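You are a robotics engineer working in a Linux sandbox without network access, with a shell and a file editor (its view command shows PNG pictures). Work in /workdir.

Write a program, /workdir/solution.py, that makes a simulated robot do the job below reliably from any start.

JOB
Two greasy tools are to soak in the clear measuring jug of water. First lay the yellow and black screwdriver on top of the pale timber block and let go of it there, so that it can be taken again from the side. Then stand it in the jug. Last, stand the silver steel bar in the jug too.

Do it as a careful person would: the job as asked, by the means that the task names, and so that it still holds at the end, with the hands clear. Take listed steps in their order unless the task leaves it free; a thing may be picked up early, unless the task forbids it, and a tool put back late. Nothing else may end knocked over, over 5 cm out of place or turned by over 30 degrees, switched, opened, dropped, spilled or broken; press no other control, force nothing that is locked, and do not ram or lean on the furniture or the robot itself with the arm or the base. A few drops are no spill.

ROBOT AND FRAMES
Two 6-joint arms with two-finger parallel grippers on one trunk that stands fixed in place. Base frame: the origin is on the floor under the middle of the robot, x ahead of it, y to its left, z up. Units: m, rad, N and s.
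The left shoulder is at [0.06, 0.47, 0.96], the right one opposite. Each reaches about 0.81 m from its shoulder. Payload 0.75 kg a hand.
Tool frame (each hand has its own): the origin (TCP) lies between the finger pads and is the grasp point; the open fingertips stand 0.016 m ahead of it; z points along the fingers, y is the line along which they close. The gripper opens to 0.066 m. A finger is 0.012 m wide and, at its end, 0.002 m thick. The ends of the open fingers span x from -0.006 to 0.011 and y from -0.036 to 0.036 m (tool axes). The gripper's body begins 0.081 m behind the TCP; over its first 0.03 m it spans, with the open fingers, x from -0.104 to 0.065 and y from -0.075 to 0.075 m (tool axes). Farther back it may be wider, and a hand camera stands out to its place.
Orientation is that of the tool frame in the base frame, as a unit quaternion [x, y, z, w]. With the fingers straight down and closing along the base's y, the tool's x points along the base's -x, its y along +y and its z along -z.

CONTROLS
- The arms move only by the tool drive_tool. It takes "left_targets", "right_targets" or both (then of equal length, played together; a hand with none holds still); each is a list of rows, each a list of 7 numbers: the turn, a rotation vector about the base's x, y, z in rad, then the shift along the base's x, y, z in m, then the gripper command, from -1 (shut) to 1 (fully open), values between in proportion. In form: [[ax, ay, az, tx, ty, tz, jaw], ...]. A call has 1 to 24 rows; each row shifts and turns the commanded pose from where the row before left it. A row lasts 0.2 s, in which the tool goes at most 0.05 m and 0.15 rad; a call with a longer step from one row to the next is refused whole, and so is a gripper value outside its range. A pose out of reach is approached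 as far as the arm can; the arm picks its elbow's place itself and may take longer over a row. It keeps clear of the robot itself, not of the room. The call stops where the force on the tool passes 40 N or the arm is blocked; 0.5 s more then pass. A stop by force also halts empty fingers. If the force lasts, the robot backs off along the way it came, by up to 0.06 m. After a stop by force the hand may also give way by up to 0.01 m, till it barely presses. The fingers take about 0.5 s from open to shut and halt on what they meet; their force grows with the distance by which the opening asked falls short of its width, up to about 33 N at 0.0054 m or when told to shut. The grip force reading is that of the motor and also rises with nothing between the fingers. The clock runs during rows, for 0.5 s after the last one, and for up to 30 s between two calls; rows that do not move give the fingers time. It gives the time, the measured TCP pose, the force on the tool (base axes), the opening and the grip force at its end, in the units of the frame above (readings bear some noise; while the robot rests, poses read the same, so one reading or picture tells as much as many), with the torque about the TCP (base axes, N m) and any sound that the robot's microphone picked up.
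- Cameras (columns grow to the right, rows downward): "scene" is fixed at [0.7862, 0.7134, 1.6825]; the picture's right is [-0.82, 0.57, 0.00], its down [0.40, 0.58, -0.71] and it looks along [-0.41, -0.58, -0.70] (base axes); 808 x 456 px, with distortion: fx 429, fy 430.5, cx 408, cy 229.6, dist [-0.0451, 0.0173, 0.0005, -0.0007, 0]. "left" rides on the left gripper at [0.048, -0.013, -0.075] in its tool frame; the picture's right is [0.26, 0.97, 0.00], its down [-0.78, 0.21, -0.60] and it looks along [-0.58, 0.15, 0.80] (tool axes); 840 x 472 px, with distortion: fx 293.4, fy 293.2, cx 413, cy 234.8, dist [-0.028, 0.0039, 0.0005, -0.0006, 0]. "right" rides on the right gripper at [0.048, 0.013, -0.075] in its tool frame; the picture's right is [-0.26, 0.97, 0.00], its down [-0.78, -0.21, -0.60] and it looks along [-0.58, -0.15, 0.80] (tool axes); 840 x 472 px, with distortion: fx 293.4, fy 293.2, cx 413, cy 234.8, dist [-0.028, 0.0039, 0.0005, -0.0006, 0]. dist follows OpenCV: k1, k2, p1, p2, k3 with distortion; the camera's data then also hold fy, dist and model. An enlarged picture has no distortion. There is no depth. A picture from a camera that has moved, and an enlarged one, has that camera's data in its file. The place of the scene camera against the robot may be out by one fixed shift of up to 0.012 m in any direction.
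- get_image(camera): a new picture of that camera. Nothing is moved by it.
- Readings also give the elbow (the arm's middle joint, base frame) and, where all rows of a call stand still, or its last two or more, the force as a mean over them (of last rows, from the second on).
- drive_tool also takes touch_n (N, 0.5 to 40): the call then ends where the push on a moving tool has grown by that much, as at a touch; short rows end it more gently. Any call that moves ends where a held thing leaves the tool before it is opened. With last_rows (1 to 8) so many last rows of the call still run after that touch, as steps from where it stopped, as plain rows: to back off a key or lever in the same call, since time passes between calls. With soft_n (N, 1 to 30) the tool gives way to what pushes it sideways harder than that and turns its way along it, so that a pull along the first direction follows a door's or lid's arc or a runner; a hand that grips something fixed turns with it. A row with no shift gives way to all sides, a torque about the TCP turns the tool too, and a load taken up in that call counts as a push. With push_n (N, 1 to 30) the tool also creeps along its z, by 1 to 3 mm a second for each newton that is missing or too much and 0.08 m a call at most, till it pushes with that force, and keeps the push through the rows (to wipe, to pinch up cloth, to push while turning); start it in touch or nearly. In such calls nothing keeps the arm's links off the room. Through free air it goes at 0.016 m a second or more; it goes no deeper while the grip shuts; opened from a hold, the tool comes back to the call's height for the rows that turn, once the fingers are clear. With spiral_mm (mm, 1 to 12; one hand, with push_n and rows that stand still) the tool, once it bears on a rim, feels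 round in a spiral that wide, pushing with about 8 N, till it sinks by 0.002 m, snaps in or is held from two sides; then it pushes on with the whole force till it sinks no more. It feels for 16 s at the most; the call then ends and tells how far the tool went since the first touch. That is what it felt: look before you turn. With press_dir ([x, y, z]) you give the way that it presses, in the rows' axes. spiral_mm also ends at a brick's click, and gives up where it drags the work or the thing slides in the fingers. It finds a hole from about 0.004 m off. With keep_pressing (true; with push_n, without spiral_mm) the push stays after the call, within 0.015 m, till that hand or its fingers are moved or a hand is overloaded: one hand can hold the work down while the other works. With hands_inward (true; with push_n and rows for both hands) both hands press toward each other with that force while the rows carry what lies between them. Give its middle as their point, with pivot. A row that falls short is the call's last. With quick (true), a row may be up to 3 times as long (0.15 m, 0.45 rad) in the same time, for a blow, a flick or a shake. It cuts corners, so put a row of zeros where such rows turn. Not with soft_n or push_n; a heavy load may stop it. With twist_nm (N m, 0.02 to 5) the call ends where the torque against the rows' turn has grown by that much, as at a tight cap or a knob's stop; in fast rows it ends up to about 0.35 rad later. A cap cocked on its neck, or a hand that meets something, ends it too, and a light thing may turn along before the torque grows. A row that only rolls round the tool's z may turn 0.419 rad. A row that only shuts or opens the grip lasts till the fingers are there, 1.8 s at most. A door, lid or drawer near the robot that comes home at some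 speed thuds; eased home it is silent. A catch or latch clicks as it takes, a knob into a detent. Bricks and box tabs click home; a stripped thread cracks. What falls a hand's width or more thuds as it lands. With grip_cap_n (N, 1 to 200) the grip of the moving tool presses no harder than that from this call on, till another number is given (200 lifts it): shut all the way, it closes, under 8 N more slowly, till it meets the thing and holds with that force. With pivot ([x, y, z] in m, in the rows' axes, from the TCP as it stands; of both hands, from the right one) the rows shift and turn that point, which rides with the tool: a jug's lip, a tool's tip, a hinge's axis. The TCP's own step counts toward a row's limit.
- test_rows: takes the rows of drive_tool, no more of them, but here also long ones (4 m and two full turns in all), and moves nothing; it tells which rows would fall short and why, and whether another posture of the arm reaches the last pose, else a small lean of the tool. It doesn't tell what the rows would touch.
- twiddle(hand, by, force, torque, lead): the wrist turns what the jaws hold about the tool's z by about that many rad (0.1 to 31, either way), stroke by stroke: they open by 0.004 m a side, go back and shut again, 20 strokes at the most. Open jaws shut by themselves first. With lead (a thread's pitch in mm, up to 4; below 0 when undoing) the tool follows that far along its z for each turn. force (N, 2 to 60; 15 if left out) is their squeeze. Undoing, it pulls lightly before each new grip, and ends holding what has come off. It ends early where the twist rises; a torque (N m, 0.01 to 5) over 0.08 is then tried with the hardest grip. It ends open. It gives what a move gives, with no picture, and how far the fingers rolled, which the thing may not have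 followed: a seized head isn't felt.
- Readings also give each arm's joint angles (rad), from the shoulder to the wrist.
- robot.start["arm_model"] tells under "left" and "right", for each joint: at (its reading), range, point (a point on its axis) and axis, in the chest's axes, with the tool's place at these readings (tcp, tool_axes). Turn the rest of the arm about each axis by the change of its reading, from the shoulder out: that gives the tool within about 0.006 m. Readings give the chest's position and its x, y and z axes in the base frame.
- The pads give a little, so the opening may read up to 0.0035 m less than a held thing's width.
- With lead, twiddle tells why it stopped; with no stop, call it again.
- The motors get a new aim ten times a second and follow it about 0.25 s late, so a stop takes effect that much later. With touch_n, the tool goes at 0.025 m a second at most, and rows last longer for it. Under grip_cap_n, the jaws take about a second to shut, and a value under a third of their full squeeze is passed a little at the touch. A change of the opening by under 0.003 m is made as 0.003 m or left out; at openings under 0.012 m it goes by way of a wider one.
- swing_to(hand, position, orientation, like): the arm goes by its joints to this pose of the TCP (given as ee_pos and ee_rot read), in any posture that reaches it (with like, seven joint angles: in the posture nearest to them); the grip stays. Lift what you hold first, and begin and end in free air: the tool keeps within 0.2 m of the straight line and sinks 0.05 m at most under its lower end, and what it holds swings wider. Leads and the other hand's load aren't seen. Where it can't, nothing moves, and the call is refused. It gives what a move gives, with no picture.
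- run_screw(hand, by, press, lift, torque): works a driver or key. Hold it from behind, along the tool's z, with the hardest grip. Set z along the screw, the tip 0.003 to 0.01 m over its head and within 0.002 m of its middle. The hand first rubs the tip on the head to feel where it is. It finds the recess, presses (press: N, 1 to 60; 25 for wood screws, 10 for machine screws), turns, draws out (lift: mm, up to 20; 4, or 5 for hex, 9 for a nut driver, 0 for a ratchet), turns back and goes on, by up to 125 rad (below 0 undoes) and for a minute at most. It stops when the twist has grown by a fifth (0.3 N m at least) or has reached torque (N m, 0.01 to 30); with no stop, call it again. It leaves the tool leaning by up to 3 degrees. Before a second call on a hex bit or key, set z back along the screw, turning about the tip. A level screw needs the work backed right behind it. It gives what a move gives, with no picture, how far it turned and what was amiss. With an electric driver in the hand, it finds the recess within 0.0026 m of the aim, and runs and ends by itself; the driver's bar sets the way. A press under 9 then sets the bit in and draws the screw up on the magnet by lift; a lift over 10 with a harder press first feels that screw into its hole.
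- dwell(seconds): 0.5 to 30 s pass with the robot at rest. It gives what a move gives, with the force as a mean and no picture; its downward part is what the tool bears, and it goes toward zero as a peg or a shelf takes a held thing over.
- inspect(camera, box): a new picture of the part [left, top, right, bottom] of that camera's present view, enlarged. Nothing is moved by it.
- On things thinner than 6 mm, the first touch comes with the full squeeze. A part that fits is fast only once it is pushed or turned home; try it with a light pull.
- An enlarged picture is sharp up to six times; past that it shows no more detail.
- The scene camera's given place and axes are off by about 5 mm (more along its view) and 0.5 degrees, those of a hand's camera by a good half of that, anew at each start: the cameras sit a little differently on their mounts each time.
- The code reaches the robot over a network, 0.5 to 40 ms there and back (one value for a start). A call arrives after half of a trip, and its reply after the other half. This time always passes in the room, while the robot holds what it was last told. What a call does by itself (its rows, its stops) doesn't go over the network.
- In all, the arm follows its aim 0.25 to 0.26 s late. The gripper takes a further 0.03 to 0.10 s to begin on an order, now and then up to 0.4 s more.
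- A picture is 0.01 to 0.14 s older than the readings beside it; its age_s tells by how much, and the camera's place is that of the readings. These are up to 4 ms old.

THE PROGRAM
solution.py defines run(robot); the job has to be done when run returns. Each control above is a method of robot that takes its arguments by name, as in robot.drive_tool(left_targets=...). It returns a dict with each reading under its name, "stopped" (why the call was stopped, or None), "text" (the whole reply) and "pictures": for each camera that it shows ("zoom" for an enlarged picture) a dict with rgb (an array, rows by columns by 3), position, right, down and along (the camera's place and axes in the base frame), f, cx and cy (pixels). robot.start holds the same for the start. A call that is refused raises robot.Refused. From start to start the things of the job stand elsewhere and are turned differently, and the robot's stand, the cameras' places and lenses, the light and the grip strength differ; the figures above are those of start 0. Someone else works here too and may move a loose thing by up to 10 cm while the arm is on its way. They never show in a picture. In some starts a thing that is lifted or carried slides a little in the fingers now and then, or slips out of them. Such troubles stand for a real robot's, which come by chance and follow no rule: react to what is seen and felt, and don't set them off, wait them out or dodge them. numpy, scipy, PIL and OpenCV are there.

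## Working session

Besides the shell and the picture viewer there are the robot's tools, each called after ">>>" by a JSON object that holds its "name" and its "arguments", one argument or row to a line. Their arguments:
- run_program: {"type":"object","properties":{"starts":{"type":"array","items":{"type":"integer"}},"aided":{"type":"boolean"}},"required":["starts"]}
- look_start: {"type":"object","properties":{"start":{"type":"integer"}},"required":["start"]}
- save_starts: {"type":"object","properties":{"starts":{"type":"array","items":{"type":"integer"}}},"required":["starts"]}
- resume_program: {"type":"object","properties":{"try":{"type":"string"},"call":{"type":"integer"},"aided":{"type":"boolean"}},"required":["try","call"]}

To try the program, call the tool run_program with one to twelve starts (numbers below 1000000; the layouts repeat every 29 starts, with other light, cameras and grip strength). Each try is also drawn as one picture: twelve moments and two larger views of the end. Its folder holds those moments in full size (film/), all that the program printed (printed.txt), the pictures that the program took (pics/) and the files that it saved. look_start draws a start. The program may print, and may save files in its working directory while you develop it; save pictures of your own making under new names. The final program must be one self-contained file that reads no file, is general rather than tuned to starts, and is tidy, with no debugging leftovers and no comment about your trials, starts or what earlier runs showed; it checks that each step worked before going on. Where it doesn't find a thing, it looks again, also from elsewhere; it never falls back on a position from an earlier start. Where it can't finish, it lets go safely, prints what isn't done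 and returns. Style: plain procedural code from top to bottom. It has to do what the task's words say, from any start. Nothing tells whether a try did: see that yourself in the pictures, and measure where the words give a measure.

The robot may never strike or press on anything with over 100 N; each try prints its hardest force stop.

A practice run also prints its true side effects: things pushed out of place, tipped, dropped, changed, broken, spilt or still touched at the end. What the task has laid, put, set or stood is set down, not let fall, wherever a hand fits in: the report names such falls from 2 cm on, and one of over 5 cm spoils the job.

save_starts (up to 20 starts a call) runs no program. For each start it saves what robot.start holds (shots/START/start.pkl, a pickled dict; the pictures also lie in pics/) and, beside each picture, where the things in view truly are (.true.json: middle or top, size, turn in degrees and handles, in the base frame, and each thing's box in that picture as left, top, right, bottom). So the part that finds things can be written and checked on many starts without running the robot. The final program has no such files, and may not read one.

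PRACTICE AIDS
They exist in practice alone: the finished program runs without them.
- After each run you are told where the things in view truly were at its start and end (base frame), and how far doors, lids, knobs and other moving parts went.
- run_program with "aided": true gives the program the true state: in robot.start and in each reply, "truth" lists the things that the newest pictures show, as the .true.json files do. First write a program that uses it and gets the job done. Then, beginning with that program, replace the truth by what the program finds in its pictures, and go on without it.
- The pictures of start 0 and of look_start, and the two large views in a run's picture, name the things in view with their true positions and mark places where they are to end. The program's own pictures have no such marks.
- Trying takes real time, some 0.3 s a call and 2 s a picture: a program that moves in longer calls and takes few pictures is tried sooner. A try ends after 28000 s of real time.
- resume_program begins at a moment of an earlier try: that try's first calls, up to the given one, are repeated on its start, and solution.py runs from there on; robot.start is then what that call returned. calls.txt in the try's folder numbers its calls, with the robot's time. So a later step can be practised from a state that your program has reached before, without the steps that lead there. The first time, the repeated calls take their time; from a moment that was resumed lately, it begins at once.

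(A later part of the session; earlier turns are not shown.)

```bash
cd /workdir && cat src/6_spot.py src/7_plan.py
```

```text
# ---------------------------------------------------------------- telling the things in pictures


def seen_mean(values, seen):
    """The mean of the values that were seen; it fades where most were not."""
    return (values * seen).sum(-1) / np.maximum(seen.sum(-1), 0.6 * seen.shape[-1])


def panel_score(views, places):
    points = spot(places, TABLE)[..., None, :] + PANEL_MARKS[:, :3]
    matches = []
    for view in views:
        tint, seen = probe(view, view.tint, points)
        same_hue = ramp(dot(unit(tint), unit(PANEL_MARKS[:, 3:])), 0.75, 0.92)
        matches.append(seen * same_hue * ramp(length(tint), 0.2, 0.5))
    return (0.8 * np.max(matches, 0) + 0.2 * np.mean(matches, 0)).mean(-1)


def spot_panel(views):
    """The control panel's place, or None."""
    places = np.stack(grid(np.arange(0.35, 0.85, 0.003), np.arange(-0.1, 0.55, 0.003), 0.0), -1)
    place = np.median(best_of(lambda some: panel_score(views, some), places, 7), 0)
    note("panel", place, panel_score(views, place))  # DEBUG
    return place if panel_score(views, place) > 0.55 else None


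def jug_score(view, places):
    """How well the water's edge, the rim, the near half of the foot and the two sides show."""
    axis = spot(places)[..., None, :]
    near = yaw_of(view.place - axis)
    parts = []
    for z, half_arc, count in ((JUG_WATER, 3.04, 30), (JUG_RIM, 3.0, 20), (TABLE + 0.001, 1.1, 9)):
        angles = near + np.linspace(-half_arc, half_arc, count)
        radius = jug_radius(z) + (-0.0015 if z == JUG_WATER else 0.001)
        parts.append(edge_match(view, axis + z * UP + radius * heading(angles), heading(angles + np.pi / 2)))
    side, z = grid((-1, 1), np.linspace(TABLE + 0.015, JUG_RIM - 0.02, 7))
    outward = heading(near + side * np.arccos(np.minimum(0.056 / length((view.place - axis)[..., :2]), 1)))
    sides = axis + z[:, None] * UP + (jug_radius(z)[:, None] + 0.001) * outward
    parts.append(edge_match(view, sides, UP + 0.055 * outward))
    return seen_mean(*np.concatenate(parts, -1))


def handle_score(view, places):
    """How well the jug's handle and spout show."""
    side, z = grid((-1, 1), np.linspace(TABLE + 0.025, TABLE + 0.11, 8))
    middles = placed(places, np.c_[0 * z + 0.096, 0 * z, z])
    across = unit(np.cross(UP, middles - view.place))
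    half_width = 0.0105 - 0.004 * dot(across, heading(places[..., 2:])) ** 2
    handle = edge_match(view, middles + (side * half_width)[..., None] * across, UP)
    angles = np.linspace(-0.6, 0.6, 10)
    lip = placed(places, JUG_RIM * UP - (JUG_RADII[1] + spout_bulge(angles))[:, None] * heading(angles))
    return seen_mean(*np.concatenate([handle, edge_match(view, lip, unit(np.gradient(lip, axis=-2)))], -1))


def spot_jug(views, near=None, least=0.42):
    """The jug's place and the yaw of its handle, or None."""
    def score(places):
        return np.mean([jug_score(view, places) for view in views], 0)

    middle, reach = ((0.5, -0.08), 0.34) if near is None else (near[:2], 0.14)
    places = middle + np.stack(grid(*[np.arange(-reach, reach, 0.004)] * 2), -1)
    place = refine(score, best_of(score, places)[0], 0.002, 4)
    note("jug", place, [round(float(jug_score(view, place)), 2) for view in views])  # DEBUG
    if score(place) < least:
        return None
    turned = np.stack(grid(*place, np.arange(0, 2 * np.pi, 0.02)), -1)
    return best_of(lambda some: np.sum([handle_score(view, some) for view in views], 0), turned)[0]


def through_water(view, points):
    """Where points in the jug seem to be when they are seen through the water's surface."""
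    steep = unit(view.place - points)[..., 2:]
    return points + np.maximum(JUG_WATER - points[..., 2:], 0) * (1 - steep / np.sqrt(0.77 + steep ** 2)) * UP


def tool_score(view, name, middles, directions, doubt=0.45, wet=False):
    """How much a view looks like the tool at each of these places, about 1 at best.

    Hidden marks that would speak against the tool count with the weight of the doubt.
    """
    toward = view.place - middles
    side = unit(np.cross(directions, toward))
    axes = np.stack([directions + 0 * side, side, np.cross(side, directions)], -2)
    total = 0
    for kind, weight, first, last, offsets in TOOLS[name].marks:
        s, offset, sign = grid(np.linspace(first, last, 3 + int((last - first) / 0.012)), offsets, (-1, 1))
        bulge = np.sqrt(np.maximum(np.interp(s, *TOOLS[name].profile) ** 2 - offset ** 2, 0))
        points = middles[..., None, :] + np.c_[s, sign * offset, bulge] @ axes
        if wet:
            points = through_water(view, points)
        if kind == "lengthwise":
            values, seen = edge_match(view, points, directions[..., None, :])
        else:
            values, seen = probe(view, getattr(view, kind), points)
        total = total + weight * np.where(seen, values, 0.4 if weight > 0 else doubt).mean(-1)
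    return total


def newness(before, after, points):
    """How much, from 0 to 1, points have changed between two views from one place, and whether they show."""
    (old, was_seen), (new, seen) = probe(before, before.light, points), probe(after, after.light, points)
    change = np.log((new + 0.1) / (old + 0.1))
    seen &= was_seen
    exposure = np.median(change[seen]) if seen.any() else 0
    return ramp(np.abs(change - exposure).mean(-1), 0.06, 0.16), seen


def arrival_score(before, after, name, middles, directions):
    """How well, up to 1, what is new in a view has the tool's outline at each of these places."""
    along, radii = TOOLS[name].profile
    s, sign = grid(np.linspace(along[0] + 0.005, along[-1] - 0.005, 20), (-1, 1))
    axes = np.stack([directions, unit(np.cross(directions, after.place - middles))], -2)
    radius = np.interp(s, along, radii)
    lines = [middles[..., None, :] + np.c_[s, sign * offset] @ axes
             for offset in (0.2 * radius, 0.7 * radius, radius + 0.005)]
    inner, outer, beside = seen_mean(*newness(before, after, np.array(lines)))
    return (inner + outer) / 2 - beside


def as_lie(values):
    """A tool's middle and direction from x, y, z, yaw and dip."""
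    return values[..., :3], heading(values[..., 3], values[..., 4])


def without(view, things):
    """A copy of a view in which these things, each given by its corners, count as hidden."""
    rest = SimpleNamespace(**{**vars(view), "free": view.free.copy()})
    for corners in things:
        if depth_of(view, corners).min() > 0.02:
            cv2.fillConvexPoly(rest.free, outline_of(view, corners), 0)
    return rest


def bare_table(view):
    """A view without the block, the jug and the furniture."""
    corners = np.stack(grid((0, 1), (0, 1), (0, 1)), -1), np.arange(3)
    angle, z = grid(np.arange(0, 6.2, 0.4), (TABLE, JUG_RIM))
    things = [from_local(W.block, BLOCK_BOX[corners]), spot(W.jug, z) + jug_radius(z)[:, None] * heading(angle)]
    return without(view, things + [from_local(W.panel, box[corners]) for box in FURNITURE_BOXES[[0, 3]]])


def tool_guesses(view, name, level, near):
    """Places (x, y, z, yaw, dip) at which a view hints at the tool lying at that level."""
    low, high = W.panel[:2] + TABLE_AREA if near is None else (near[:2] - 0.16, near[:2] + 0.16)
    points = np.stack(grid(*map(np.arange, low + 0.015, high, (0.003, 0.003)), level + TOOLS[name].height), -1)
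    if level > TABLE:
        points = points[box_distance(to_local(W.block, points), BLOCK_BOX) < 0.04]
    else:
        reach = np.min([length(points - W.shoulder[hand]) for hand in HANDS], 0)
        points = points[(furniture_distance(points) > 0) & (reach < 0.68)]
    points = points[depth_of(view, points) / view.focal[0] < TOOLS[name].coarsest]
    hint, seen = probe(view, view.busy if name == "bar" else view.yellow, points)
    k, yaw = grid(np.flatnonzero(seen & (hint > 0.4)), np.arange(0, 2 * np.pi, 0.07))
    guesses = np.c_[points[k] + 0.01 * heading(yaw), yaw, 0 * yaw]
    if name == "bar":
        for s in (-0.01, 0.045, -0.055):
            middles, directions = as_lie(guesses)
            guesses = guesses[edge_match(view, middles + s * directions, directions)[0] > 0.25]
    else:
        middles, directions = as_lie(guesses)
        guesses = guesses[probe(view, view.dark, middles - 0.045 * directions)[0] > 0.3]
    return guesses


def unsupported(name, middles, directions):
    """Whether a tool would be at the height of the block with its centre of gravity beside it."""
    centres = to_local(W.block, middles + TOOLS[name].middle_grips[0] * directions)
    return (centres[..., 2] > BLOCK_TOP) & (np.abs(centres[..., :2]) > BLOCK_BOX[1, :2] + 0.004).any(-1)


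def one_sidedness(view, middles, directions):
    """How unlike, from 0 to 1, the two sides of these lines look, as they do along a mere edge."""
    line = middles[..., None, :] + np.linspace(-0.06, 0.06, 13)[:, None] * directions[..., None, :]
    aside = 0.016 * unit(np.cross(directions, view.place - middles))[..., None, :]
    left, right = (np.log(probe(view, view.light, points)[0] + 0.1) for points in (line + aside, line - aside))
    return ramp(np.median(np.abs(left - right).mean(-1) + 2 * np.ptp(left - right, axis=-1), -1), 0.35, 0.9)


def spot_tool(view, name, level, near=None, refuted=()):
    """The best match in a view for the tool lying at that level, but not at a refuted place: its score and its lie."""
    if level == TABLE:
        view = bare_table(view)

    def score(values):
        return tool_score(view, name, *as_lie(values))

    def belief(values):
        lie = as_lie(values)
        return score(values) - unsupported(name, *lie) - 0.25 * (name == "bar") * one_sidedness(view, *lie)

    guesses = tool_guesses(view, name, level, near)
    for place in refuted:
        guesses = guesses[length(guesses[:, :3] - place) > 0.04]
    if not len(guesses):
        return 0.0, None
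    guesses, matches = best_of(belief, guesses, 2000), []
    while len(guesses) and len(matches) < 4:
        matches.append(refine(score, guesses[0], np.array([0.003, 0.003, 0, 0.04, 0]), 5))
        alike = (length(guesses[:, :2] - guesses[0, :2]) < 0.04) & (np.cos(guesses[:, 3] - guesses[0, 3]) > 0.8)
        guesses = guesses[~alike]
    W.matches = [(m, score(m)) for m in matches]  # DEBUG
    best = best_of(belief, np.array(matches))[0]
    return belief(best), as_lie(best)


def standing_lie(name, values):
    """A tool's lie in the jug from its foot's place about the jug's middle, and the yaw and angle of its lean."""
    rising = heading(values[..., 2], values[..., 3] - np.pi / 2)
    return spot(W.jug, JUG_FLOOR) + spot(values) + TOOLS[name].profile[0][-1] * rising, -rising


def standing_guesses(name):
    """The ways for a tool to lean in the jug, as values for standing_lie."""
    feet = np.arange(-0.045, 0.046, 0.015)
    values = np.stack(grid(feet, feet, np.arange(0, 2 * np.pi, 0.05), 0.0), -1)
    values[:, 3] = leaning(name, spot(values), values[:, 2])
    return values[length(values[:, :2]) < 0.048]


def screwdriver_in_jug(views):
    """The best match in any two of the views for the screwdriver leaning in the jug: its score and its lie."""
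    def score(values):
        scores = [tool_score(view, "screwdriver", *standing_lie("screwdriver", values), wet=True) for view in views]
        return np.sort(scores, 0)[-2:].mean(0)

    guesses = best_of(score, standing_guesses("screwdriver"), 4)
    matches = [refine(score, guess, np.array([0.003, 0.003, 0.04, 0.025]), 5) for guess in guesses]
    best = best_of(score, np.array(matches))[0]
    return score(best), standing_lie("screwdriver", best)


def bar_in_jug(earlier_views, views, screwdriver_lies):
    """The best match for the bar's top among what is new in the jug, the screwdriver aside: its score and its lie."""
    halves = np.concatenate([tool_balls("screwdriver", lie) for lie in screwdriver_lies]).reshape(-1, 7, 1, 4)
    middles, directions = standing_lie("bar", standing_guesses("bar"))
    s, offset = grid(np.linspace(-0.072, -0.02, 14), np.linspace(-0.004, 0.004, 5))
    scores = []
    for earlier, view in zip(earlier_views, views):
        ring = heading(np.arange(0, 6.2, 0.52)) @ view.axes.T
        view = without(view, through_water(view, halves[..., :3]) + (halves[..., 3:] + 0.002) * ring)
        side = np.cross(directions, unit(view.place - middles))
        points = through_water(view, middles[:, None] + np.c_[s, offset] @ np.stack([directions, unit(side)], 1))
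        scores.append(seen_mean(*newness(earlier, view, points)) * ramp(length(side), -0.6, 0.4))
    scores = np.sort(scores, 0)[-2:].mean(0)
    return scores.max(), (middles[scores.argmax()], directions[scores.argmax()])


def score_near(view, name, lie, doubt):
    """The best score in a view for the tool within millimetres of this lie."""
    def score(values):
        return tool_score(view, name, *as_lie(values), doubt)

    return score(refine(score, np.r_[lie[0], yaw_of(lie[1]), 0.0], np.array([0.0015, 0.0015, 0, 0.015, 0]), 3))


# ---------------------------------------------------------------- planning how to take and set down


def strain(q):
    """The cost of postures that are near the joints' limits or stretched out."""
    room = joint_room(q)
    return np.where(room > 0, ramp(room, 0.25, 0.0) + ramp(q[..., 2], 1.1, 0.5), np.inf)


def tightness(room):
    """The cost of passing things so closely."""
    return np.where(room > 0.002, 4 * ramp(room, 0.018, 0.002) ** 2, TOO_DEAR + 3 - 1000 * room)


def total_costs(costs, added_costs, batch=30):
    """Add further costs to those of the candidates that may still turn out the cheapest; the others become endless."""
    totals, order = np.full(len(costs), np.inf), np.argsort(costs)
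    for first in range(0, min(len(order), 300), batch):
        some = order[first:first + batch]
        if costs[some[0]] >= totals.min():
            break
        totals[some] = costs[some] + added_costs(some)
    return totals


def cheapest(costs, added_costs, batch=30):
    totals = total_costs(costs, added_costs, batch)
    return totals.argmin(), totals.min()


def plan_grasp(hand, name, lie, grips, slants, flips=(1, -1)):
    """The best way to grip a lying tool at one of these places along it, with the fingers at one of these slants."""
    tool = TOOLS[name]
    s, slant, flip, lean = grid(grips, np.radians(slants), flips, np.radians([0, 6, -6, 13, -13, 21, -21, 30, -30]))
    onward = -np.sign(s)[:, None] * lie[1]
    R = frame(onward, -UP) @ turn(0, lean) @ turn(2, slant) @ facing(0.0, 0.0, flip * np.pi / 2)
    lowest = (R[:, 2] @ (finger_points(tool.gap, FINGER[:1, 0]).reshape(-1, 3) - PAD).T).min(1)
    depth = np.maximum((np.interp(s, *tool.profile) - 0.0015 + lowest) / R[:, 2, 2], 0.004)
    p = lie[0] + s[:, None] * lie[1] - apply(R, PAD) - depth[:, None] * R[:, :, 2]
    q = joints_for(hand, p, R)
    away, up = straight(hand, q, -0.065 * R[:, :, 2]), straight(hand, q, 0.04 * UP, 2)
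    path = np.concatenate([q[:, None], away, up], 1)
    costs = (strain(path).max(1) + 2 * np.abs(lean) + np.abs(slant - slant[0]) + 20 * np.abs(s - s[0])
             + np.where(depth < 0.016, 2 * ramp(depth, 0.011, 0.016), np.inf))
    k, cost = cheapest(costs, lambda some: tightness(clearance(hand, path[some], tool.gap, resting=True).min(1)))
    return SimpleNamespace(cost=cost, hand=hand, name=name, lie=lie, approach=[*away[k, ::-1], q[k]], lift=up[k],
                           held=(name, ((lie[0] - p[k]) @ R[k], lie[1] @ R[k])))


def block_lies(name):
    """Ways for a tool to lie on the block, and their costs: off its middle, near its edges or over them."""
    x, y, yaw = grid((0, -0.03, 0.03), (0, -0.022, 0.022), np.radians(np.arange(0, 360, 10)))
    middles, directions = np.c_[x, y, 0 * x + BLOCK_TOP + TOOLS[name].height], heading(yaw)
    along = np.r_[TOOLS[name].middle_grips[0], TOOLS[name].profile[0][0] + 0.02, TOOLS[name].profile[0][-1]]
    inside = (BLOCK_BOX[1, :2] - np.abs(middles[:, None] + along[:, None] * directions[:, None])[..., :2]).min(-1)
    near_edge = ramp(inside, np.array([0.05, 0.02, 0.02]), np.array([0.02, -0.02, -0.03]))
    return from_local(W.block, middles), heading(yaw + W.block[2]), 10 * np.hypot(x, y) + near_edge @ [3, 1, 1.5]


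def table_lies(name, near):
    """Ways for a tool to lie on a free part of the table, and their costs."""
    x, y, yaw = grid(*[np.arange(-0.3, 0.31, 0.05)] * 2, np.radians(np.arange(0, 360, 20)))
    middles = spot(near, TABLE + TOOLS[name].height) + np.c_[x, y, 0 * x]
    inside = (middles[:, :2] - W.panel[:2] - TABLE_AREA[0]).min(1)
    free = (inside > 0.08) & (room_distance(middles, 0.08) > 0.07)
    return middles[free], heading(yaw[free]), (3 * np.hypot(x, y) + ramp(inside, 0.15, 0.08))[free]


def plan_laying(hand, held, lies):
    """The best of these lies for the held tool, such that the hand by the jug can take it again from the side."""
    name, (middle, direction) = held
    tool = TOOLS[name]
    across = np.cross(direction, [0, 1, 0])
    onward, under = np.copysign(1, direction[2]), np.copysign(1, (middle - PAD + [0, 0, 0.006]) @ across)
    # A tool that has sagged in the fingers is set down far end first, which turns it back.
    sag = max(np.radians(tool.slants[0]) - np.arctan2(under * across[2], abs(direction[2])), 0)
    middle, direction = shifted_hold(held[1], sag * onward * under)
    held = (name, (middle, direction))
    k, roll = grid(np.arange(len(lies[0])), np.radians([0, 12, -12, 25, -25]))
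    middles, directions, costs = (part[k] for part in lies)
    R = frame(directions, -UP) @ turn(0, roll) @ frame(direction, under * np.cross(direction, [0, 1, 0])).T
    lowest = (R[:, 2] @ (finger_points(tool.gap, FINGER[:2, 0]).reshape(-1, 3) - middle).T).min(1) + tool.height
    drop = np.maximum(0.002 - lowest, 0.001)
    q = joints_for(hand, middles + drop[:, None] * UP - apply(R, middle), R)
    lever = onward * middle @ direction + tool.profile[0][-1]
    arc = [straight(hand, q, lever * ((1 - np.cos(angle)) * onward * directions + np.sin(angle) * UP), 1)
           for angle in np.linspace(sag, 0, 4)]
    up, down = (straight(hand, start, 0.05 * UP - 0.015 * R[:, :, 2], 3) for start in (q, arc[0][:, 0]))
    path = np.concatenate([down[:, ::-1], *arc], 1)

    def added_costs(some):
        one = some[0]
        cost = tightness(clearance(hand, path[one], tool.gap, held, resting=True).min())
        if cost > TOO_DEAR:
            return cost
        again = plan_grasp(jug_hand(), name, (middles[one], directions[one]), tool.end_grips, tool.slants)
        return cost + min(again.cost, 8)

    costs = (costs + strain(np.concatenate([path, up], 1)).max(1) + 2 * np.abs(np.sin(roll))
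             + np.where(drop < 0.015, 200 * drop, np.inf))
    best, cost = cheapest(costs, added_costs, 1)
    return SimpleNamespace(cost=cost, approach=path[best], retreat=up[best], gap=tool.gap,
                           lie=(middles[best], directions[best]))


def plan_laying_aside(hand, held):
    """The best way to lay the held tool on the table, or else on the block."""
    middles, directions, costs = block_lies(held[0])
    both = zip(table_lies(held[0], pose(hand)[0]), (middles, directions, costs + 2))
    return plan_laying(hand, held, [np.concatenate(pair) for pair in both])


def jug_hand():
    return min(HANDS, key=lambda hand: length(W.shoulder[hand][:2] - W.jug[:2]) + 0.1 * (hand == "left"))


def leaning(name, feet, toward):
    """The angle at which a tool leans on the jug's wall toward that yaw, with its foot so far from the jug's middle."""
    ahead = dot(feet, heading(toward))
    radius = JUG_RADII[1] - 0.002 - max(TOOLS[name].profile[1])
    return np.arctan2(np.sqrt(np.maximum(radius ** 2 - dot(feet, feet) + ahead ** 2, 0)) - ahead, JUG_RIM - JUG_FLOOR)


def standing_paths(hand, held, choices):
    """For each set of choices: the way into the jug and out of it, the tool's lie in the end, and the cost.

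    The choices are: the yaw toward which the tool is to lean, its foot's place behind and aside of the jug's middle,
    the angle and the height that it has yet to settle by, the hand's swing round it, and its tilt and place at entry.
    """
    name, (middle, direction) = held
    toward, behind, aside, slack, drop, swing, pour, entry = choices.T
    half, sign = TOOLS[name].profile[0][-1], np.sign(middle @ direction)
    bearing = yaw_of(spot(W.jug) - W.shoulder[hand])
    feet = apply(turn(2, toward), np.c_[-behind, aside, 0 * aside])
    lean = leaning(name, feet, toward)
    R = frame(-heading(toward, lean - slack - np.pi / 2), heading(bearing + swing))
    R = R @ frame(sign * direction, np.cross(direction, [0, 1, 0]) * np.sign(direction[0])).T
    # The tool goes in tilted toward the arm, which takes less reach, and is righted as it sinks.
    out = np.array([1, 0.85, 0.65, 0.45, 0.25, 0.1, 0])
    tilted = turn(2, bearing) @ turn(1, -pour[:, None] * out) @ turn(2, -bearing) @ R[:, None]
    low = spot(W.jug, JUG_FLOOR + drop) + feet
    high = spot(W.jug, JUG_RIM + 0.028) + entry[:, None] * heading(bearing)
    foot_path = low[:, None] + out[:, None] * (high - low)[:, None]
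    inward = joints_for(hand, foot_path - apply(tilted, middle + sign * half * direction), tilted)
    # The open fingers follow the screwdriver's handle till it rests on the rim, so as not to roll it as they leave.
    follow = (name == "screwdriver") * (slack * (half + length(middle)) + 0.003)
    aside_path = straight(hand, inward[:, -1], follow[:, None] * heading(toward), 1)
    away = straight(hand, aside_path[:, 0], 0.015 * UP - 0.075 * R[:, :, 2])
    outward = np.concatenate([inward[:, -1:], aside_path, away], 1)
    rising = heading(toward, lean - np.pi / 2)
    costs = (strain(np.concatenate([inward, outward], 1)).max(1) + 0.4 * pour + 90 * drop + 20 * np.abs(aside)
             + (slack / 0.22) ** 2 + ramp(lean, 0.36, 0.5) + np.where(lean - slack > 0.07, 0, np.inf))
    # Should the tool swing down in the fingers, it had best still hang over the jug's mouth.
    costs += ramp(length(forward(hand, inward[:, 0])[0][:, :2] - W.jug[:2]), 0.035, 0.1)
    if name == "screwdriver":
        costs += 3 * ramp(np.cos(toward - bearing), 0.1, -1.0) + ramp(behind, 0.035, 0.0)
    return inward, outward, (spot(low, JUG_FLOOR) + half * rising, -sign * rising), costs


def plan_standing(hand, held):
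    """The best way to stand the held tool in the jug. The screwdriver is to lean out of the bar's way."""
    low = np.array([-4, -0.01, -0.032, 0.03, 0.004, -np.pi, 0.0, -0.03])
    high = np.array([4, 0.034, 0.032, 0.3, 0.015, np.pi, 1.1, 0.02])
    step = np.minimum(1.5 * (high - low), 2.5)
    width = 2 * np.interp(-held[1][0] @ held[1][1], *TOOLS[held[0]].profile)
    gap = 1.4 * width + 0.006

    def costs_of(choices):
        inward, outward, _, costs = standing_paths(hand, held, choices)
        within_reach = np.isfinite(costs)
        at_bottom = np.zeros(len(costs))
        at_bottom[within_reach] = tightness(clearance(hand, inward[within_reach, -1], width, held, resting=True))

        def on_the_way(some):
            going_in = clearance(hand, inward[some], width, held, resting=True).min(1)
            return tightness(np.minimum(going_in, clearance(hand, outward[some], gap).min(1))) - at_bottom[some]

        return total_costs(costs + at_bottom, on_the_way)

    cost, choice = np.inf, low
    for enough in (3, 4, 6, TOO_DEAR, TOO_DEAR, TOO_DEAR):
        trials = W.random.uniform(low, high, (6000, 8))
        for spread in (0.15, 0.12, 0.1, 0.08, 0.06, 0.04, 0.03, 0):
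            totals = costs_of(trials)
            parents = trials[np.argsort(totals)[np.arange(90) ** 2 // 1500]]
            trials = np.clip(np.r_[parents[:1], parents[1:] + spread * step * W.random.normal(size=(89, 8))], low, high)
        if totals.min() < cost:
            cost, choice = totals.min(), parents[0]
        if cost < enough:
            break
    inward, outward, lies, _ = standing_paths(hand, held, choice[None])
    W.choice = choice  # DEBUG
    return SimpleNamespace(cost=cost, approach=inward[0], retreat=outward[0], gap=gap, lie=(lies[0][0], lies[1][0]))


def plan_top_grasp(name, lie):
    """The best way for either hand to take a tool from above, near its centre of gravity."""
    return min((plan_grasp(hand, name, lie, TOOLS[name].middle_grips, (90, 75, 105, 60, 120)) for hand in HANDS),
               key=lambda plan: plan.cost)


def plan_side_grasp(name, lie):
    """The best way to take a tool from the side, by one end, such that it can be stood in the jug."""
    tool = TOOLS[name]
    plans, costs = [], []
    for hand, s, slant, flip in zip(*grid(HANDS, tool.end_grips, tool.slants, (1, -1))):
        plans.append(plan_grasp(str(hand), name, lie, [s], [slant], [flip]))
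        costs.append(plans[-1].cost + 0.02 * abs(slant - tool.slants[0]) + (hand != jug_hand()) + 0.8)

    def standing_cost(some):
        return max(plan_standing(plans[some[0]].hand, plans[some[0]].held).cost - 0.8, 0)

    k, cost = cheapest(np.array(costs), standing_cost, 1)
    plans[k].cost = cost
    return plans[k]
```

```bash
cd /workdir && cat src/8_find.py src/9_flow.py
```

```text
# ---------------------------------------------------------------- looking for the things


def hidden_share(places, points):
    """The share of the points that block, jug and furniture hide from each of these places."""
    rays = points[:, None] + np.linspace(0.06, 1, 40)[:, None] * (places[:, None] - points)[:, :, None]
    blocked = np.zeros(rays.shape[:-1], bool)
    if W.panel is not None:
        blocked |= (furniture_distance(rays) < 0) | (box_distance(to_local(W.block, rays), BLOCK_BOX) < 0.004)
    if W.jug is not None and length(points[0, :2] - W.jug[:2]) > JUG_RADII[1]:
        blocked |= jug_distance(rays) < 0.004
    return blocked.any(-1).mean(-1)


def framing_cost(hand, q, points):
    """How far the points lie outside the part of the hand's picture that the fingers leave free."""
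    p, R, _ = forward(hand, q)
    local = ((points - p[:, None]) @ R - W.mount[hand][0]) @ W.mount[hand][1]
    return ramp(np.abs(local[..., 1] / local[..., 2] + 0.48), 0.15, 0.45).max(-1)


def view_from(hand, points, distance, liking, coming=joints):
    """A view of the points from a hand's camera, from about that distance.

    Liking rates postures and lines of sight; coming gives the posture that the other arm is about to take.
    """
    found, costs = [], []
    for more in (0, 0.05, 0.1, 0.17, 0.25, 0.35, 0.5, 0.65):
        q, sight = viewpoints(hand, points[0], distance + more, coming)
        found.append(q)
        costs.append(6 * more + 5 * hidden_share(points[0] - (distance + more) * sight, points) - liking(q, sight))
    q, costs = np.concatenate(found), np.concatenate(costs)
    costs += 3 * framing_cost(hand, q, points) + strain(q) + 0.08 * np.abs(q - joints(hand)).sum(1)
    for goal in q[np.argsort(costs)[:8]]:
        if route(hand, joints(hand), goal):
            grip(hand, FULL_OPENING)
            travel(hand, goal)
            return look(hand, points[0])
    raise Trouble("the %s camera cannot be brought to look there" % hand)


def nearer_hand(point):
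    return min(HANDS, key=lambda hand: length(W.shoulder[hand] - point))


def view_from_above(hand, points, distance, dip):
    """A view from a hand's camera that dips by about that angle, with the other arm out of the way."""
    park(OTHER[hand])
    return view_from(hand, points, distance, lambda q, sight: -2 * np.abs(np.arcsin(-sight[:, 2]) - dip))


def wide_views(x):
    """Views of what is about that far ahead, one after another: from the scene camera, then from the hands."""
    yield look("scene")
    for more, y, dip in ((0, 0.1, 1.0), (0, -0.1, 1.0), (0, 0.3, 1.2), (0, -0.3, 1.2),
                         (0.1, 0.05, 0.7), (-0.1, -0.05, 0.7)):
        point = np.array([x + more, y, TABLE + 0.05])
        yield view_from_above(nearer_hand(point), point[None], 0.42, dip)


def find_block():
    for view in wide_views(0.33):
        place = spot_block(view)
        if place is not None:
            return place
    raise NotFound("the block is not to be seen")


def find_panel():
    views = []
    for view in wide_views(0.53):
        views.append(view)
        place = spot_panel(views)
        if place is not None:
            return place
    raise NotFound("the control panel is not to be seen")


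def find_jug():
    for view in wide_views(0.53):
        guess = spot_jug([view], least=0.2)
        if guess is not None:
            middle = spot(guess, JUG_WATER)
            views = [look("scene", middle), view_from_above("right", middle[None], 0.33, 0.9)]
            place = spot_jug(views, guess)
            if place is not None:
                return place
    raise NotFound("the jug is not to be seen")


def calibration_view(hand, middle, roll, dip):
    """A view of a point from a hand's camera, with about that roll of the wrist and that dip."""
    def liking(q, sight):
        return -np.abs(q[:, 5] - roll) - 0.5 * np.abs(q[:, 3]) - 2 * np.abs(np.arcsin(-sight[:, 2]) - dip)

    return view_from(hand, middle[None], 0.36, liking)


def calibrate():
    """Look at the block from all cameras, and from each hand in four postures, and fit the calibration."""
    middle = spot(W.block, BLOCK_BOX[:, 2].mean())
    park(*HANDS)
    views = [look("scene", middle)]
    for hand in HANDS:
        for roll, dip in ((2.4, 0.7), (0.8, 1.2), (-0.8, 0.6), (-2.4, 1.0)):
            views.append(calibration_view(hand, middle, roll, dip))
        park(hand)
    if not fit_calibration(views):
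        raise Trouble("the views of the block do not agree")


def survey():
    """Calibrate, and find what stands on the table."""
    W.block = W.panel = W.jug = None
    for hand in HANDS:
        anchor(hand)
        park(hand)
    W.block = find_block()
    W.tag = "calib"  # DEBUG
    calibrate()
    W.tag = "survey"  # DEBUG
    W.panel = find_panel()
    W.jug = find_jug()
    report("survey")  # DEBUG


def best_sighting(view, name, near=None, refuted=()):
    """The best match in a view for the tool lying on the table or on the block: its score and its lie."""
    matches = [spot_tool(view, name, level, near, refuted) for level in (TABLE, BLOCK_TOP)]
    return max(matches, key=lambda match: match[0])


def close_look(hand, name, lie):
    """The tool's exact lie as a hand's camera sees it from near, or None if it is not about there."""
    W.tag = "close " + name  # DEBUG
    for dip, least, within in ((1.57, 0.72, 0.04), (1.57, 0.72, 0.04), (1.1, 0.62, 0.008)):
        score, seen = best_sighting(view_from_above(hand, middle_and_ends(name, lie), 0.26, dip), name, lie[0])
        report("close", name, seen, score)  # DEBUG
        if score < 0.5:
            return None
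        if score > least and length(seen[0] - lie[0]) < within:
            return seen
        lie = seen
    return None


def search_views(near):
    """Views in which a tool may show, one after another, beginning near that point."""
    x, y = grid((-0.22, 0.02), (-0.38, -0.12, 0.14, 0.4))
    tiles = spot(W.panel, TABLE) + np.c_[x, y, 0 * x]
    tiles = np.r_[[near], tiles[np.argsort(length(tiles - near))]]
    for tile in tiles:
        W.tag = "search"  # DEBUG
        yield look("scene", tile)
    for tile in tiles:
        W.tag = "search"  # DEBUG
        yield view_from_above(nearer_hand(tile), tile[None], 0.3, 1.45)


def locate(name, hand=None):
    """Find a tool that lies on the table or on the block, and measure its lie with that hand or the nearer one."""
    near = W.last_seen[name]
    W.tools.pop(name, None)
    park(*HANDS)
    refuted = []
    for view in search_views(near):
        score, lie = best_sighting(view, name, None, refuted)
        report("sighting", name, lie, score)  # DEBUG
        if score > 0.55 and not any(length(lie[0] - point) < 0.03 for point in refuted):
            refuted.append(lie[0])
            lie = close_look(hand or nearer_hand(lie[0]), name, lie)
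            if lie is not None:
                W.tools[name], W.last_seen[name] = lie, lie[0]
                return lie
    raise NotFound("the %s is not to be found" % name)


def jug_views():
    """Views of the jug from all cameras, and from the same postures as the earlier ones if there are any."""
    middle = spot(W.jug, JUG_RIM - 0.01)
    lean = W.tools["screwdriver"][1] if "screwdriver" in W.tools else UP
    views = []
    for hand, earlier in zip_longest(HANDS, W.jug_views[:2]):
        park(OTHER[hand])
        if earlier:
            grip(hand, FULL_OPENING)
            travel(hand, earlier.joints[hand] + W.offsets[hand])
            views.append(look(hand, middle))
        else:
            views.append(view_from(hand, middle[None], 0.26,
                                   lambda _, sight: 2.5 * length(np.cross(sight, lean)) - 3 * sight[:, 2]))
        park(hand)
    return views + [look("scene", middle)]


def stands_in_jug(name):
    """Look whether the tool stands in the jug, and note how."""
    W.tag = "standing " + name  # DEBUG
    views = jug_views()
    place = spot_jug(views, W.jug)
    if place is not None:
        W.jug[:2] = place[:2]
    score, lie = screwdriver_in_jug(views)
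    report("standing", "screwdriver", lie, score)  # DEBUG
    if name == "screwdriver":
        W.jug_views = views
    else:
        score, lie = bar_in_jug(W.jug_views, views, [lie, W.tools["screwdriver"]])
        report("standing", name, lie, score)  # DEBUG
    if score > TOOLS[name].least_in_jug:
        W.tools[name] = lie
    return score > TOOLS[name].least_in_jug


def watch(hand, q):
    """Views, from the other hand and from the scene camera, of where the held tool is in posture q."""
    p, R, _ = forward(hand, q)
    points = p + middle_and_ends(*W.held[hand]) @ R.T
    W.tag = "watch " + W.held[hand][0]  # DEBUG
    beside = view_from(OTHER[hand], points, 0.42, lambda _, sight: 3 * np.abs(sight @ R[:, 1]) - 2 * sight[:, 2],
                       coming=lambda _: q)
    return [beside, look("scene", points[0])]


def hold_score(view, earlier, name, middles, directions, play):
    """How much a view speaks for the tool at each of these places, allowing for that much play to the sides."""
    side = unit(np.cross(directions, view.place - middles))
    scores = []
    for aside, onward in zip(*grid(np.linspace(-play, play, 9), (-0.004, 0, 0.004))):
        places = middles + aside * side + onward * directions, directions
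        scores.append(tool_score(view, name, *places, 0.1) - 0.3 - 8 * abs(aside))
        if earlier:
            scores[-1] += arrival_score(earlier, view, name, *places) - 0.15
    return np.max(scores, 0)


def fit_hold(hand, views, before):
    """By which angle and length the held tool has turned and slid, judging by these views and the earlier ones."""
    name, lie = W.held[hand]
    p, R = pose(hand)
    turned = np.stack(grid(np.radians(np.arange(-111, 112, 1.5)), 0.0))
    slid = np.stack(grid(np.radians(np.arange(-30, 31, 2)), np.outer((-1, 1), np.arange(0.016, 0.1, 0.008))))
    angle, slide = np.c_[turned, slid]
    middles, directions = (v @ R.T for v in shifted_hold(lie, angle, slide))
    scores = -0.1 * ramp(np.abs(angle), 0, 0.15) - 0.2 * np.abs(angle) - 0.4 * (slide != 0)
    for view, earlier in zip_longest(views, before):
        toward = unit(view.place - p - middles)
        weights = ramp(length(np.cross(directions, toward)), 0.3, 0.6) * (0.5 + 0.7 * np.abs(toward @ R[:, 1]))
        play = 0.0024 if view.camera == hand else 0.006
        scores = scores + weights * hold_score(view, earlier, name, p + middles, directions, play)
    k = scores.argmax()
    W.margin = scores[k], scores[k] - scores[(np.abs(angle - angle[k]) > 0.2) | (slide != slide[k])].max()  # DEBUG
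    report("hold %.0f %.0f margin %.2f" % (np.degrees(angle[k]), 1000 * slide[k], W.margin[1]), name, (p + middles[k], directions[k]), scores[k])  # DEBUG
    return (angle[k], slide[k]) if scores[k] > 0.1 else (0.0, 0.0)


def check_hold(hand, before=()):
    """See with all cameras how the tool lies in the fingers. Tells whether it has moved in them."""
    name, lie = W.held[hand]
    p, R = pose(hand)
    W.tag = "hold " + name  # DEBUG
    views = [look(view.camera, p + R @ lie[0]) for view in before] or watch(hand, joints(hand))
    W.tag = "hold " + name; W.hold_views = [v.number for v in views], [v.number for v in before]  # DEBUG
    angle, slide = fit_hold(hand, views + [look(hand)], before)
    moved = abs(angle) > 0.12 or slide != 0
    if moved:
        W.held[hand] = (name, shifted_hold(lie, angle, slide))
    return moved


def check_places():
    """See that the block and the jug are still where they were, else note where they are now."""
    W.tag = "places"  # DEBUG
    block_view, jug_view = look("scene", spot(W.block, BLOCK_TOP)), look("scene", spot(W.jug, JUG_WATER))
    block, jug = spot_block(block_view), spot_jug([jug_view], W.jug)
    note("places", block, W.block, block_score(block_view, W.block, 0.008), jug, W.jug)  # DEBUG
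    if block is not None and block_score(block_view, block, 0.008) > block_score(block_view, W.block, 0.008) + 0.15:
        W.block = fit_block(block_view, block)
        raise Trouble("the block has been moved")
    if jug is not None and length(jug[:2] - W.jug[:2]) > 0.008:
        W.jug = jug
        raise Trouble("the jug has been moved")


# ---------------------------------------------------------------- taking and setting down


def check_still_there(hand, name, lie):
    """See that the tool still lies where the hand is about to grip it."""
    W.tag = "pregrasp " + name  # DEBUG
    score = score_near(look(hand), name, lie, 0.1)
    report("pregrasp", name, lie, score)  # DEBUG
    if score < 0.3:
        score = max(score, score_near(look("scene", lie[0]), name, lie, 0.45) - 0.15)
        report("pregrasp scene", name, lie, score)  # DEBUG
    # A tool that was missed here and then found at the same place only shows poorly from this side.
    if score < min([0.3] + [0.6 * poor for place, poor in W.missed if length(place - lie[0]) < 0.005]):
        W.missed.append((lie[0], score))
        raise Trouble("the %s is no longer where it was" % name)


def take(plan):
    """Grip a lying tool as planned and lift it."""
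    hand, name, tool = plan.hand, plan.name, TOOLS[plan.name]
    note("take", hand, name, "cost %.1f" % plan.cost, plan.held[1])  # DEBUG
    if plan.cost > TOO_DEAR:
        raise Trouble("the %s lies where no hand can grip it" % name)
    park(OTHER[hand])
    travel(hand, plan.approach[0])
    grip(hand, tool.gap)
    for postures, within in ((plan.approach[1:3], 0.0025), (plan.approach[3:], 0.004)):
        check_still_there(hand, name, plan.lie)
        if drive(hand, postures, 0.05):
            raise Trouble("the fingers met something on the way to the %s" % name)
        settle(hand, postures[-1], within)
    note("at grasp", 1000 * (pose(hand)[0] - forward(hand, plan.approach[-1])[0]), W.reading[hand + "_ft_force"])  # DEBUG
    if miss(hand, plan.approach[-1]) > 0.007:
        raise Trouble("the fingers do not get round the %s" % name)
    grip(hand, 0.0)
    p, R = pose(hand)
    middle, direction = (plan.lie[0] - p) @ R * [1, 0, 1], unit(plan.lie[1] @ R * [1, 0, 1])
    note("gripped", opening(hand), middle, direction, W.reading[hand + "_ft_force"])  # DEBUG
    if not tool.widths[0] < opening(hand) < tool.widths[1]:
        raise Trouble("the fingers missed the %s" % name)
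    W.held[hand] = (name, (middle, direction))
    del W.tools[name]
    drive(hand, plan.lift, 0.04)
    check_hold(hand)


def lower(hand, postures):
    """Go down through the postures; after a stop near the end, go on toward an end that is a little higher."""
    for short in (0.0, 0.004, 0.008):
        passed = np.argmin(miss(hand, postures)) + 1
        end = straight(hand, postures[-1], short * UP)[-1]
        drive(hand, [*postures[passed:-1], end], 0.045)
        if miss(hand, end) < 0.009:
            return
        if miss(hand, end) > 0.07:
            break
    drive(hand, postures[np.argmin(miss(hand, postures))::-1], 0.05)
    raise Trouble("the %s met something on its way down" % W.held[hand][0])


def set_down(planner):
    """Carry the held tool to where the planner puts it, lower it and let go. Tells whether there was a way."""
    hand, (name, _) = next(iter(W.held.items()))
    before = None
    for _ in range(5):
        plan = planner(hand, W.held[hand])
        note("set_down", name, "cost %.1f" % plan.cost, plan.lie, getattr(W, "choice", ""))  # DEBUG
        if plan.cost > TOO_DEAR:
            return False
        above = plan.approach[0]
        if before is None or clearance(hand, above, plan.gap, W.held[hand], other=joints) < 0.015:
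            before = watch(hand, above)
        travel(hand, above, 0.08)
        settle(hand, above, 0.005)
        if not check_hold(hand, before):
            break
    else:
        raise Trouble("the %s keeps sliding in the fingers" % name)
    park(OTHER[hand])
    check_places()
    lower(hand, plan.approach)
    note("at release", 1000 * (pose(hand)[0] - forward(hand, plan.approach[-1])[0]), W.reading[hand + "_ft_force"])  # DEBUG
    W.tag = "release " + name; look("scene", plan.lie[0]); report("before release", name, plan.lie, 0)  # DEBUG
    del W.held[hand]
    W.tools[name], W.last_seen[name] = plan.lie, plan.lie[0]
    grip(hand, plan.gap)
    drive(hand, plan.retreat, 0.05)
    return True


def lay_aside():
    """Lay a held tool where it is best taken anew."""
    if W.held and not set_down(plan_laying_aside):
        raise Trouble("there is no place to lay the tool down")


def let_go():
    """Lower a held tool straight down as far as there is room, and open the fingers there."""
    for hand, held in list(W.held.items()):
        down = straight(hand, joints(hand), (TABLE - pose(hand)[0][2]) * UP, 60)
        free = (joint_room(down) > 0) & (clearance(hand, down, opening(hand), held, other=joints) > 0)
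        down = down[np.logical_and.accumulate(free)]
        drive(hand, down, 0.04)
        del W.held[hand]
        grip(hand, TOOLS[held[0]].gap)
        drive(hand, down[::-1], 0.05)


# ---------------------------------------------------------------- the steps of the job


def lay_on_block(name):
    """Lay a tool on the block, and see that it lies there."""
    for _ in range(3):
        if not W.held:
            take(plan_top_grasp(name, locate(name)))
        if set_down(lambda hand, held: plan_laying(hand, held, block_lies(name))):
            W.fresh = locate(name, jug_hand())
            if W.fresh[0][2] < BLOCK_TOP:
                raise Trouble("the %s did not stay on the block" % name)
            return
        lay_aside()
    raise Trouble("no grip brings the %s onto the block" % name)


def stand_in_jug(name):
    """Take a tool from the side, stand it in the jug, and see that it stands there."""
    if not W.held and length(W.last_seen[name][:2] - W.jug[:2]) < 0.1 and stands_in_jug(name):
        return
    for _ in range(4):
        if not W.held:
            lie, W.fresh = W.fresh or locate(name, jug_hand()), None
            plan = plan_side_grasp(name, lie)
            if plan.cost > TOO_DEAR:
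                take(plan_top_grasp(name, lie))
                lay_aside()
                continue
            take(plan)
        if set_down(plan_standing):
            if not stands_in_jug(name):
                raise Trouble("the %s is not to be seen in the jug" % name)
            return
        lay_aside()
    raise Trouble("no grip brings the %s into the jug" % name)


def recover():
    """After a trouble: open the empty hands, draw back from what is near, and see how a held tool lies."""
    W.fresh = None
    W.reading = W.robot.dwell(seconds=0.5)
    check_grip()
    for hand in HANDS:
        if hand not in W.held:
            grip(hand, min(max(opening(hand), W.gap[hand]) + 0.014, FULL_OPENING))
        if clearance(hand, joints(hand), opening(hand), W.held.get(hand)) < 0.015:
            away = straight(hand, joints(hand), 0.02 * UP - 0.05 * pose(hand)[1][:, 2])
            drive(hand, away[joint_room(away) > -0.1], 0.05)
    for hand in list(W.held):
        check_hold(hand)


def attempt(step, *arguments):
    """Do a step, and begin it anew after a trouble. Gives the last trouble if it never worked."""
    trouble, patience = None, 9
    while patience > 0:
        try:
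            if trouble:
                print("Trying again: %s." % trouble)
                recover()
            step(*arguments)
            return None
        except (Trouble, W.robot.Refused) as caught:
            trouble = caught
            patience -= 3 if isinstance(caught, NotFound) else 1
            note("TROUBLE", caught)  # DEBUG
    return trouble


def take_stock(robot):
    """Take over the robot's first readings."""
    start = robot.start
    W.__dict__.clear()
    W.robot, W.reading, W.random = robot, start, np.random.default_rng(0)
    W.block = W.panel = W.jug = W.fresh = None
    W.tools, W.held, W.missed, W.jug_views = {}, {}, [], []
    W.shoulder = {hand: np.add(start["chest position"], start["arm_model"][hand]["point"][1]) for hand in HANDS}
    W.stated_shoulder = dict(W.shoulder)
    W.last_seen = {name: spot(W.shoulder[hand] * 0.6, TABLE) + 0.4 * heading(0.0) for name, hand in zip(TOOLS, HANDS)}
    W.offsets = {hand: np.zeros(6) for hand in HANDS}
    W.trim = {hand: np.zeros(6) for hand in HANDS}
    W.way = {hand: np.ones(6) for hand in HANDS}
    W.aim = {hand: read_joints(hand) for hand in HANDS}
    W.gap = {hand: FULL_OPENING for hand in HANDS}
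    W.fixes = {camera: np.zeros(6) for camera in HANDS + ("scene",)}
    W.mount, W.cast = {}, {}
    for camera in W.fixes:
        p, R = read_pose(camera) if camera in HANDS else (np.zeros(3), np.eye(3))
        picture = start["pictures"][camera]
        W.mount[camera] = (R.T @ (picture["position"] - p), R.T @ picture_axes(picture))
        W.cast[camera] = colour_cast(np.asarray(picture["rgb"]))
    W.whole = {camera: make_view(camera, start["pictures"][camera]) for camera in W.fixes}


def run(robot):
    take_stock(robot)
    steps = [("finding the block and the jug", survey),
             ("laying the screwdriver on the block", lay_on_block, "screwdriver"),
             ("standing the screwdriver in the jug", stand_in_jug, "screwdriver"),
             ("standing the bar in the jug", stand_in_jug, "bar")]
    for k, (_, *step) in enumerate(steps):
        trouble = attempt(*step)
        if trouble:
            print("Not done: %s (%s)." % (", ".join(left[0] for left in steps[k:]), trouble))
            break
    if attempt(lay_aside):
        attempt(let_go)
    trouble = attempt(park, *HANDS)
    if trouble:
        print("Not done: clearing the hands (%s)." % trouble)
```

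```bash
cd /workdir && cat dev/off.py; cat dev/v_calls.py; cat build.sh; ls dev; ls runs | tail -50; ls runs/027_start1011 | head; sed -n 215,232p runs/027_start1011/calls.txt | cut -c1-200
```

```text
import sys,glob,pickle,numpy as np,cv2,time,os
sys.path.insert(0,'/workdir/dev')
from util import mosaic,load
import types
def build(parts=None):
    files=sorted(glob.glob('/workdir/src/[1-9]*.py'))
    src=''.join(open(f).read() for f in files)
    S=types.ModuleType('sol'); S.note=lambda *a:None; S.keep=lambda v,r=None:v
    open('/tmp/sol_off.py','w').write(src)
    exec(compile(src,'/tmp/sol_off.py','exec'),S.__dict__)
    return S
def views(run):
    out=[]
    for f in sorted(glob.glob(f'/workdir/runs/{run}/view*.pkl')):
        v,st=pickle.load(open(f,'rb')); v.state=st; out.append(v)
        if hasattr(v,'png'): v.rgb=cv2.imdecode(v.png,1)
    return out
def setstate(S,st):
    import copy
    S.W.__dict__.clear(); S.W.__dict__.update(copy.deepcopy({k:v for k,v in st.items() if k!='reading'})); S.W.reading=st['reading']; S.W.random=np.random.default_rng(0)
def tru(vs,name):
    for v in vs:
        for t in v.truth or []:
            if name in t['name']: return t
def place(t): return np.r_[t['centre'][:2],np.radians(t['yaw'])]
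np.set_printoptions(suppress=True,precision=3,linewidth=200)
def prep(S,run):
    vs=views(run); setstate(S,vs[0].state)
    if not hasattr(S.W,'stated_shoulder'): S.W.stated_shoulder=dict(S.W.shoulder)
    if not hasattr(S.W,'cast'): S.W.cast={v.camera:S.colour_cast(v.rgb) for v in vs[:3]}
    for v in vs:
        if v.dist is None and run<'011':
            k=min(1,abs((.88-v.place[2])/v.axes[2,2])/v.focal[0]/S.PIXEL)
            v.rgb=cv2.resize(v.rgb,None,fx=k,fy=k,interpolation=cv2.INTER_LINEAR); v.focal=v.focal*k; v.middle=(v.middle+.5)*k-.5
    for v in vs: S.add_colours(S.place_view(v))
    return vs
def dots(im,px,col,sc=1,r=1):
    for p in px.reshape(-1,2):
        if np.abs(p).max()<5000: cv2.circle(im,(int(round((p[0]+.5)*sc-.5)),int(round((p[1]+.5)*sc-.5))),r,col,-1)
def calibrated(S,run):
    vs=prep(S,run); W=S.W
    W.offsets,W.fixes,W.block,W.shoulder=pickle.load(open(f'/workdir/runs/{run}/cal.pk','rb'))
    for v in vs: S.place_view(v)
    shift=np.r_[(W.block-place(tru(vs,'timber')))[:2],0]
    return vs,shift
def crop(S,v,middle,radius,size=400):
    c=S.project(v,middle); r=v.focal[0]*radius/S.depth_of(v,middle); k=size/(2*r)
    im=cv2.warpAffine(v.rgb,np.array([[k,0,size/2-k*c[0]],[0,k,size/2-k*c[1]]]),(size,size),flags=cv2.INTER_CUBIC)
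    return im,lambda P:(S.project(v,P)-c)*k+size/2
RUNS=[os.path.basename(r) for r in sorted(glob.glob('/workdir/runs/010_*'))]
def live(S,v):
    """set the state of the moment at which view v was taken"""
    setstate(S,v.state); S.add_colours(S.place_view(v)); return v
def outline(S,im,pr,v,name,lie,col=(255,0,0)):
    a,r=S.TOOLS[name].profile; s=np.linspace(a[0],a[-1],24); side=S.unit(np.cross(lie[1],v.place-lie[0]))
    for g in(-1,1): dots(im,pr(lie[0]+s[:,None]*lie[1]+g*np.interp(s,a,r)[:,None]*side),col)
"""montage of the pictures that get_image / inspect calls returned: run first last"""
import sys, glob, os, re
from PIL import Image, ImageDraw
r, a, b = sys.argv[1], int(sys.argv[2]), int(sys.argv[3])
fs = sorted(glob.glob(r + "/pics/*.png"))[3:]
calls = [int(l.split()[0]) for l in open(r + "/calls.txt") if len(l.split()) >= 4 and l.split()[3] in ("inspect", "get_image")]
print(len(fs), len(calls))
sel = [(c, f) for c, f in zip(calls, fs) if a <= c <= b]
cols = 3 if len(sel) <= 12 else 4; w = 1560 // cols; h = w * 472 // 840
S = Image.new("RGB", (cols * w, ((len(sel) - 1) // cols + 1) * h))
for k, (c, f) in enumerate(sel):
    im = Image.open(f).convert("RGB").resize((w, h))
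    ImageDraw.Draw(im).text((3, 3), "%d %s" % (c, os.path.basename(f)), fill="red")
    S.paste(im, (k % cols * w, k // cols * h))
if os.path.exists("pics/a.png"): os.remove("pics/a.png")
S.save("pics/a.png")
#!/bin/bash
cd /workdir; cat src/[1-9]_*.py dev/debug.py > solution.py; python -m pyflakes solution.py 2>/dev/null; python -c "import ast;ast.parse(open('/workdir/solution.py').read())"; wc -l solution.py
blocks.py
collect.py
debug.py
ed.py
ends.py
exp_aim.py
explib.py
fit1.py
fit2.py
lint.py
margins.py
notes.sh
off.py
s_false.py
seq.py
shot.py
t_bar.py
t_bind.py
t_cal.py
t_cal2.py
t_cal3.py
t_cal4.py
t_cal5.py
t_false.py
t_false2.py
t_jug0.py
t_jug1.py
t_lag.py
t_light.py
t_mem.py
t_plan.py
t_plan2.py
t_plan3.py
t_sides.py
t_slide.py
t_spot.py
t_stand.py
t_tint.py
t_tip.py
t_tool0.py
tips.py
util.py
v_calls.py
v_false.py
v_hold.py
v_pre.py
v_shots.py
v_tag.py
v_wood.py
027_start1007
027_start1008
027_start1009
027_start1010
027_start1011
028_start1003
029_start1003
030_start1003
031_start1012
031_start1013
031_start1014
031_start1015
031_start1016
031_start1017
031_start1018
031_start1019
031_start1020
031_start1021
031_start1022
031_start1023
032_start1004
032_start1006
032_start1008
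032_start1010
033_start1024
033_start1025
033_start1026
033_start1027
033_start1028
033_start1029
033_start1030
033_start1031
033_start1032
033_start1033
033_start1034
033_start1035
034_start1032
035_start290021
035_start348022
035_start406023
035_start464024
035_start522025
035_start580026
035_start638027
035_start696028
035_start754000
035_start812001
035_start870002
035_start928003
036_start928003
calls.txt
film
film.png
pics
printed.txt
solution.py
215 430.4 s get_image
216 430.7 s inspect
217 436.7 s drive_tool
218 439.8 s drive_tool
219 439.8 s get_image
220 440.0 s inspect
221 440.1 s get_image
222 450.7 s drive_tool
223 450.7 s inspect
224 450.9 s inspect
225 452.6 s dwell
226 456.9 s drive_tool
227 456.9 s get_image
228 457.1 s inspect
229 457.3 s get_image
230 463.5 s drive_tool
231 463.5 s get_image
232 463.7 s inspect
```

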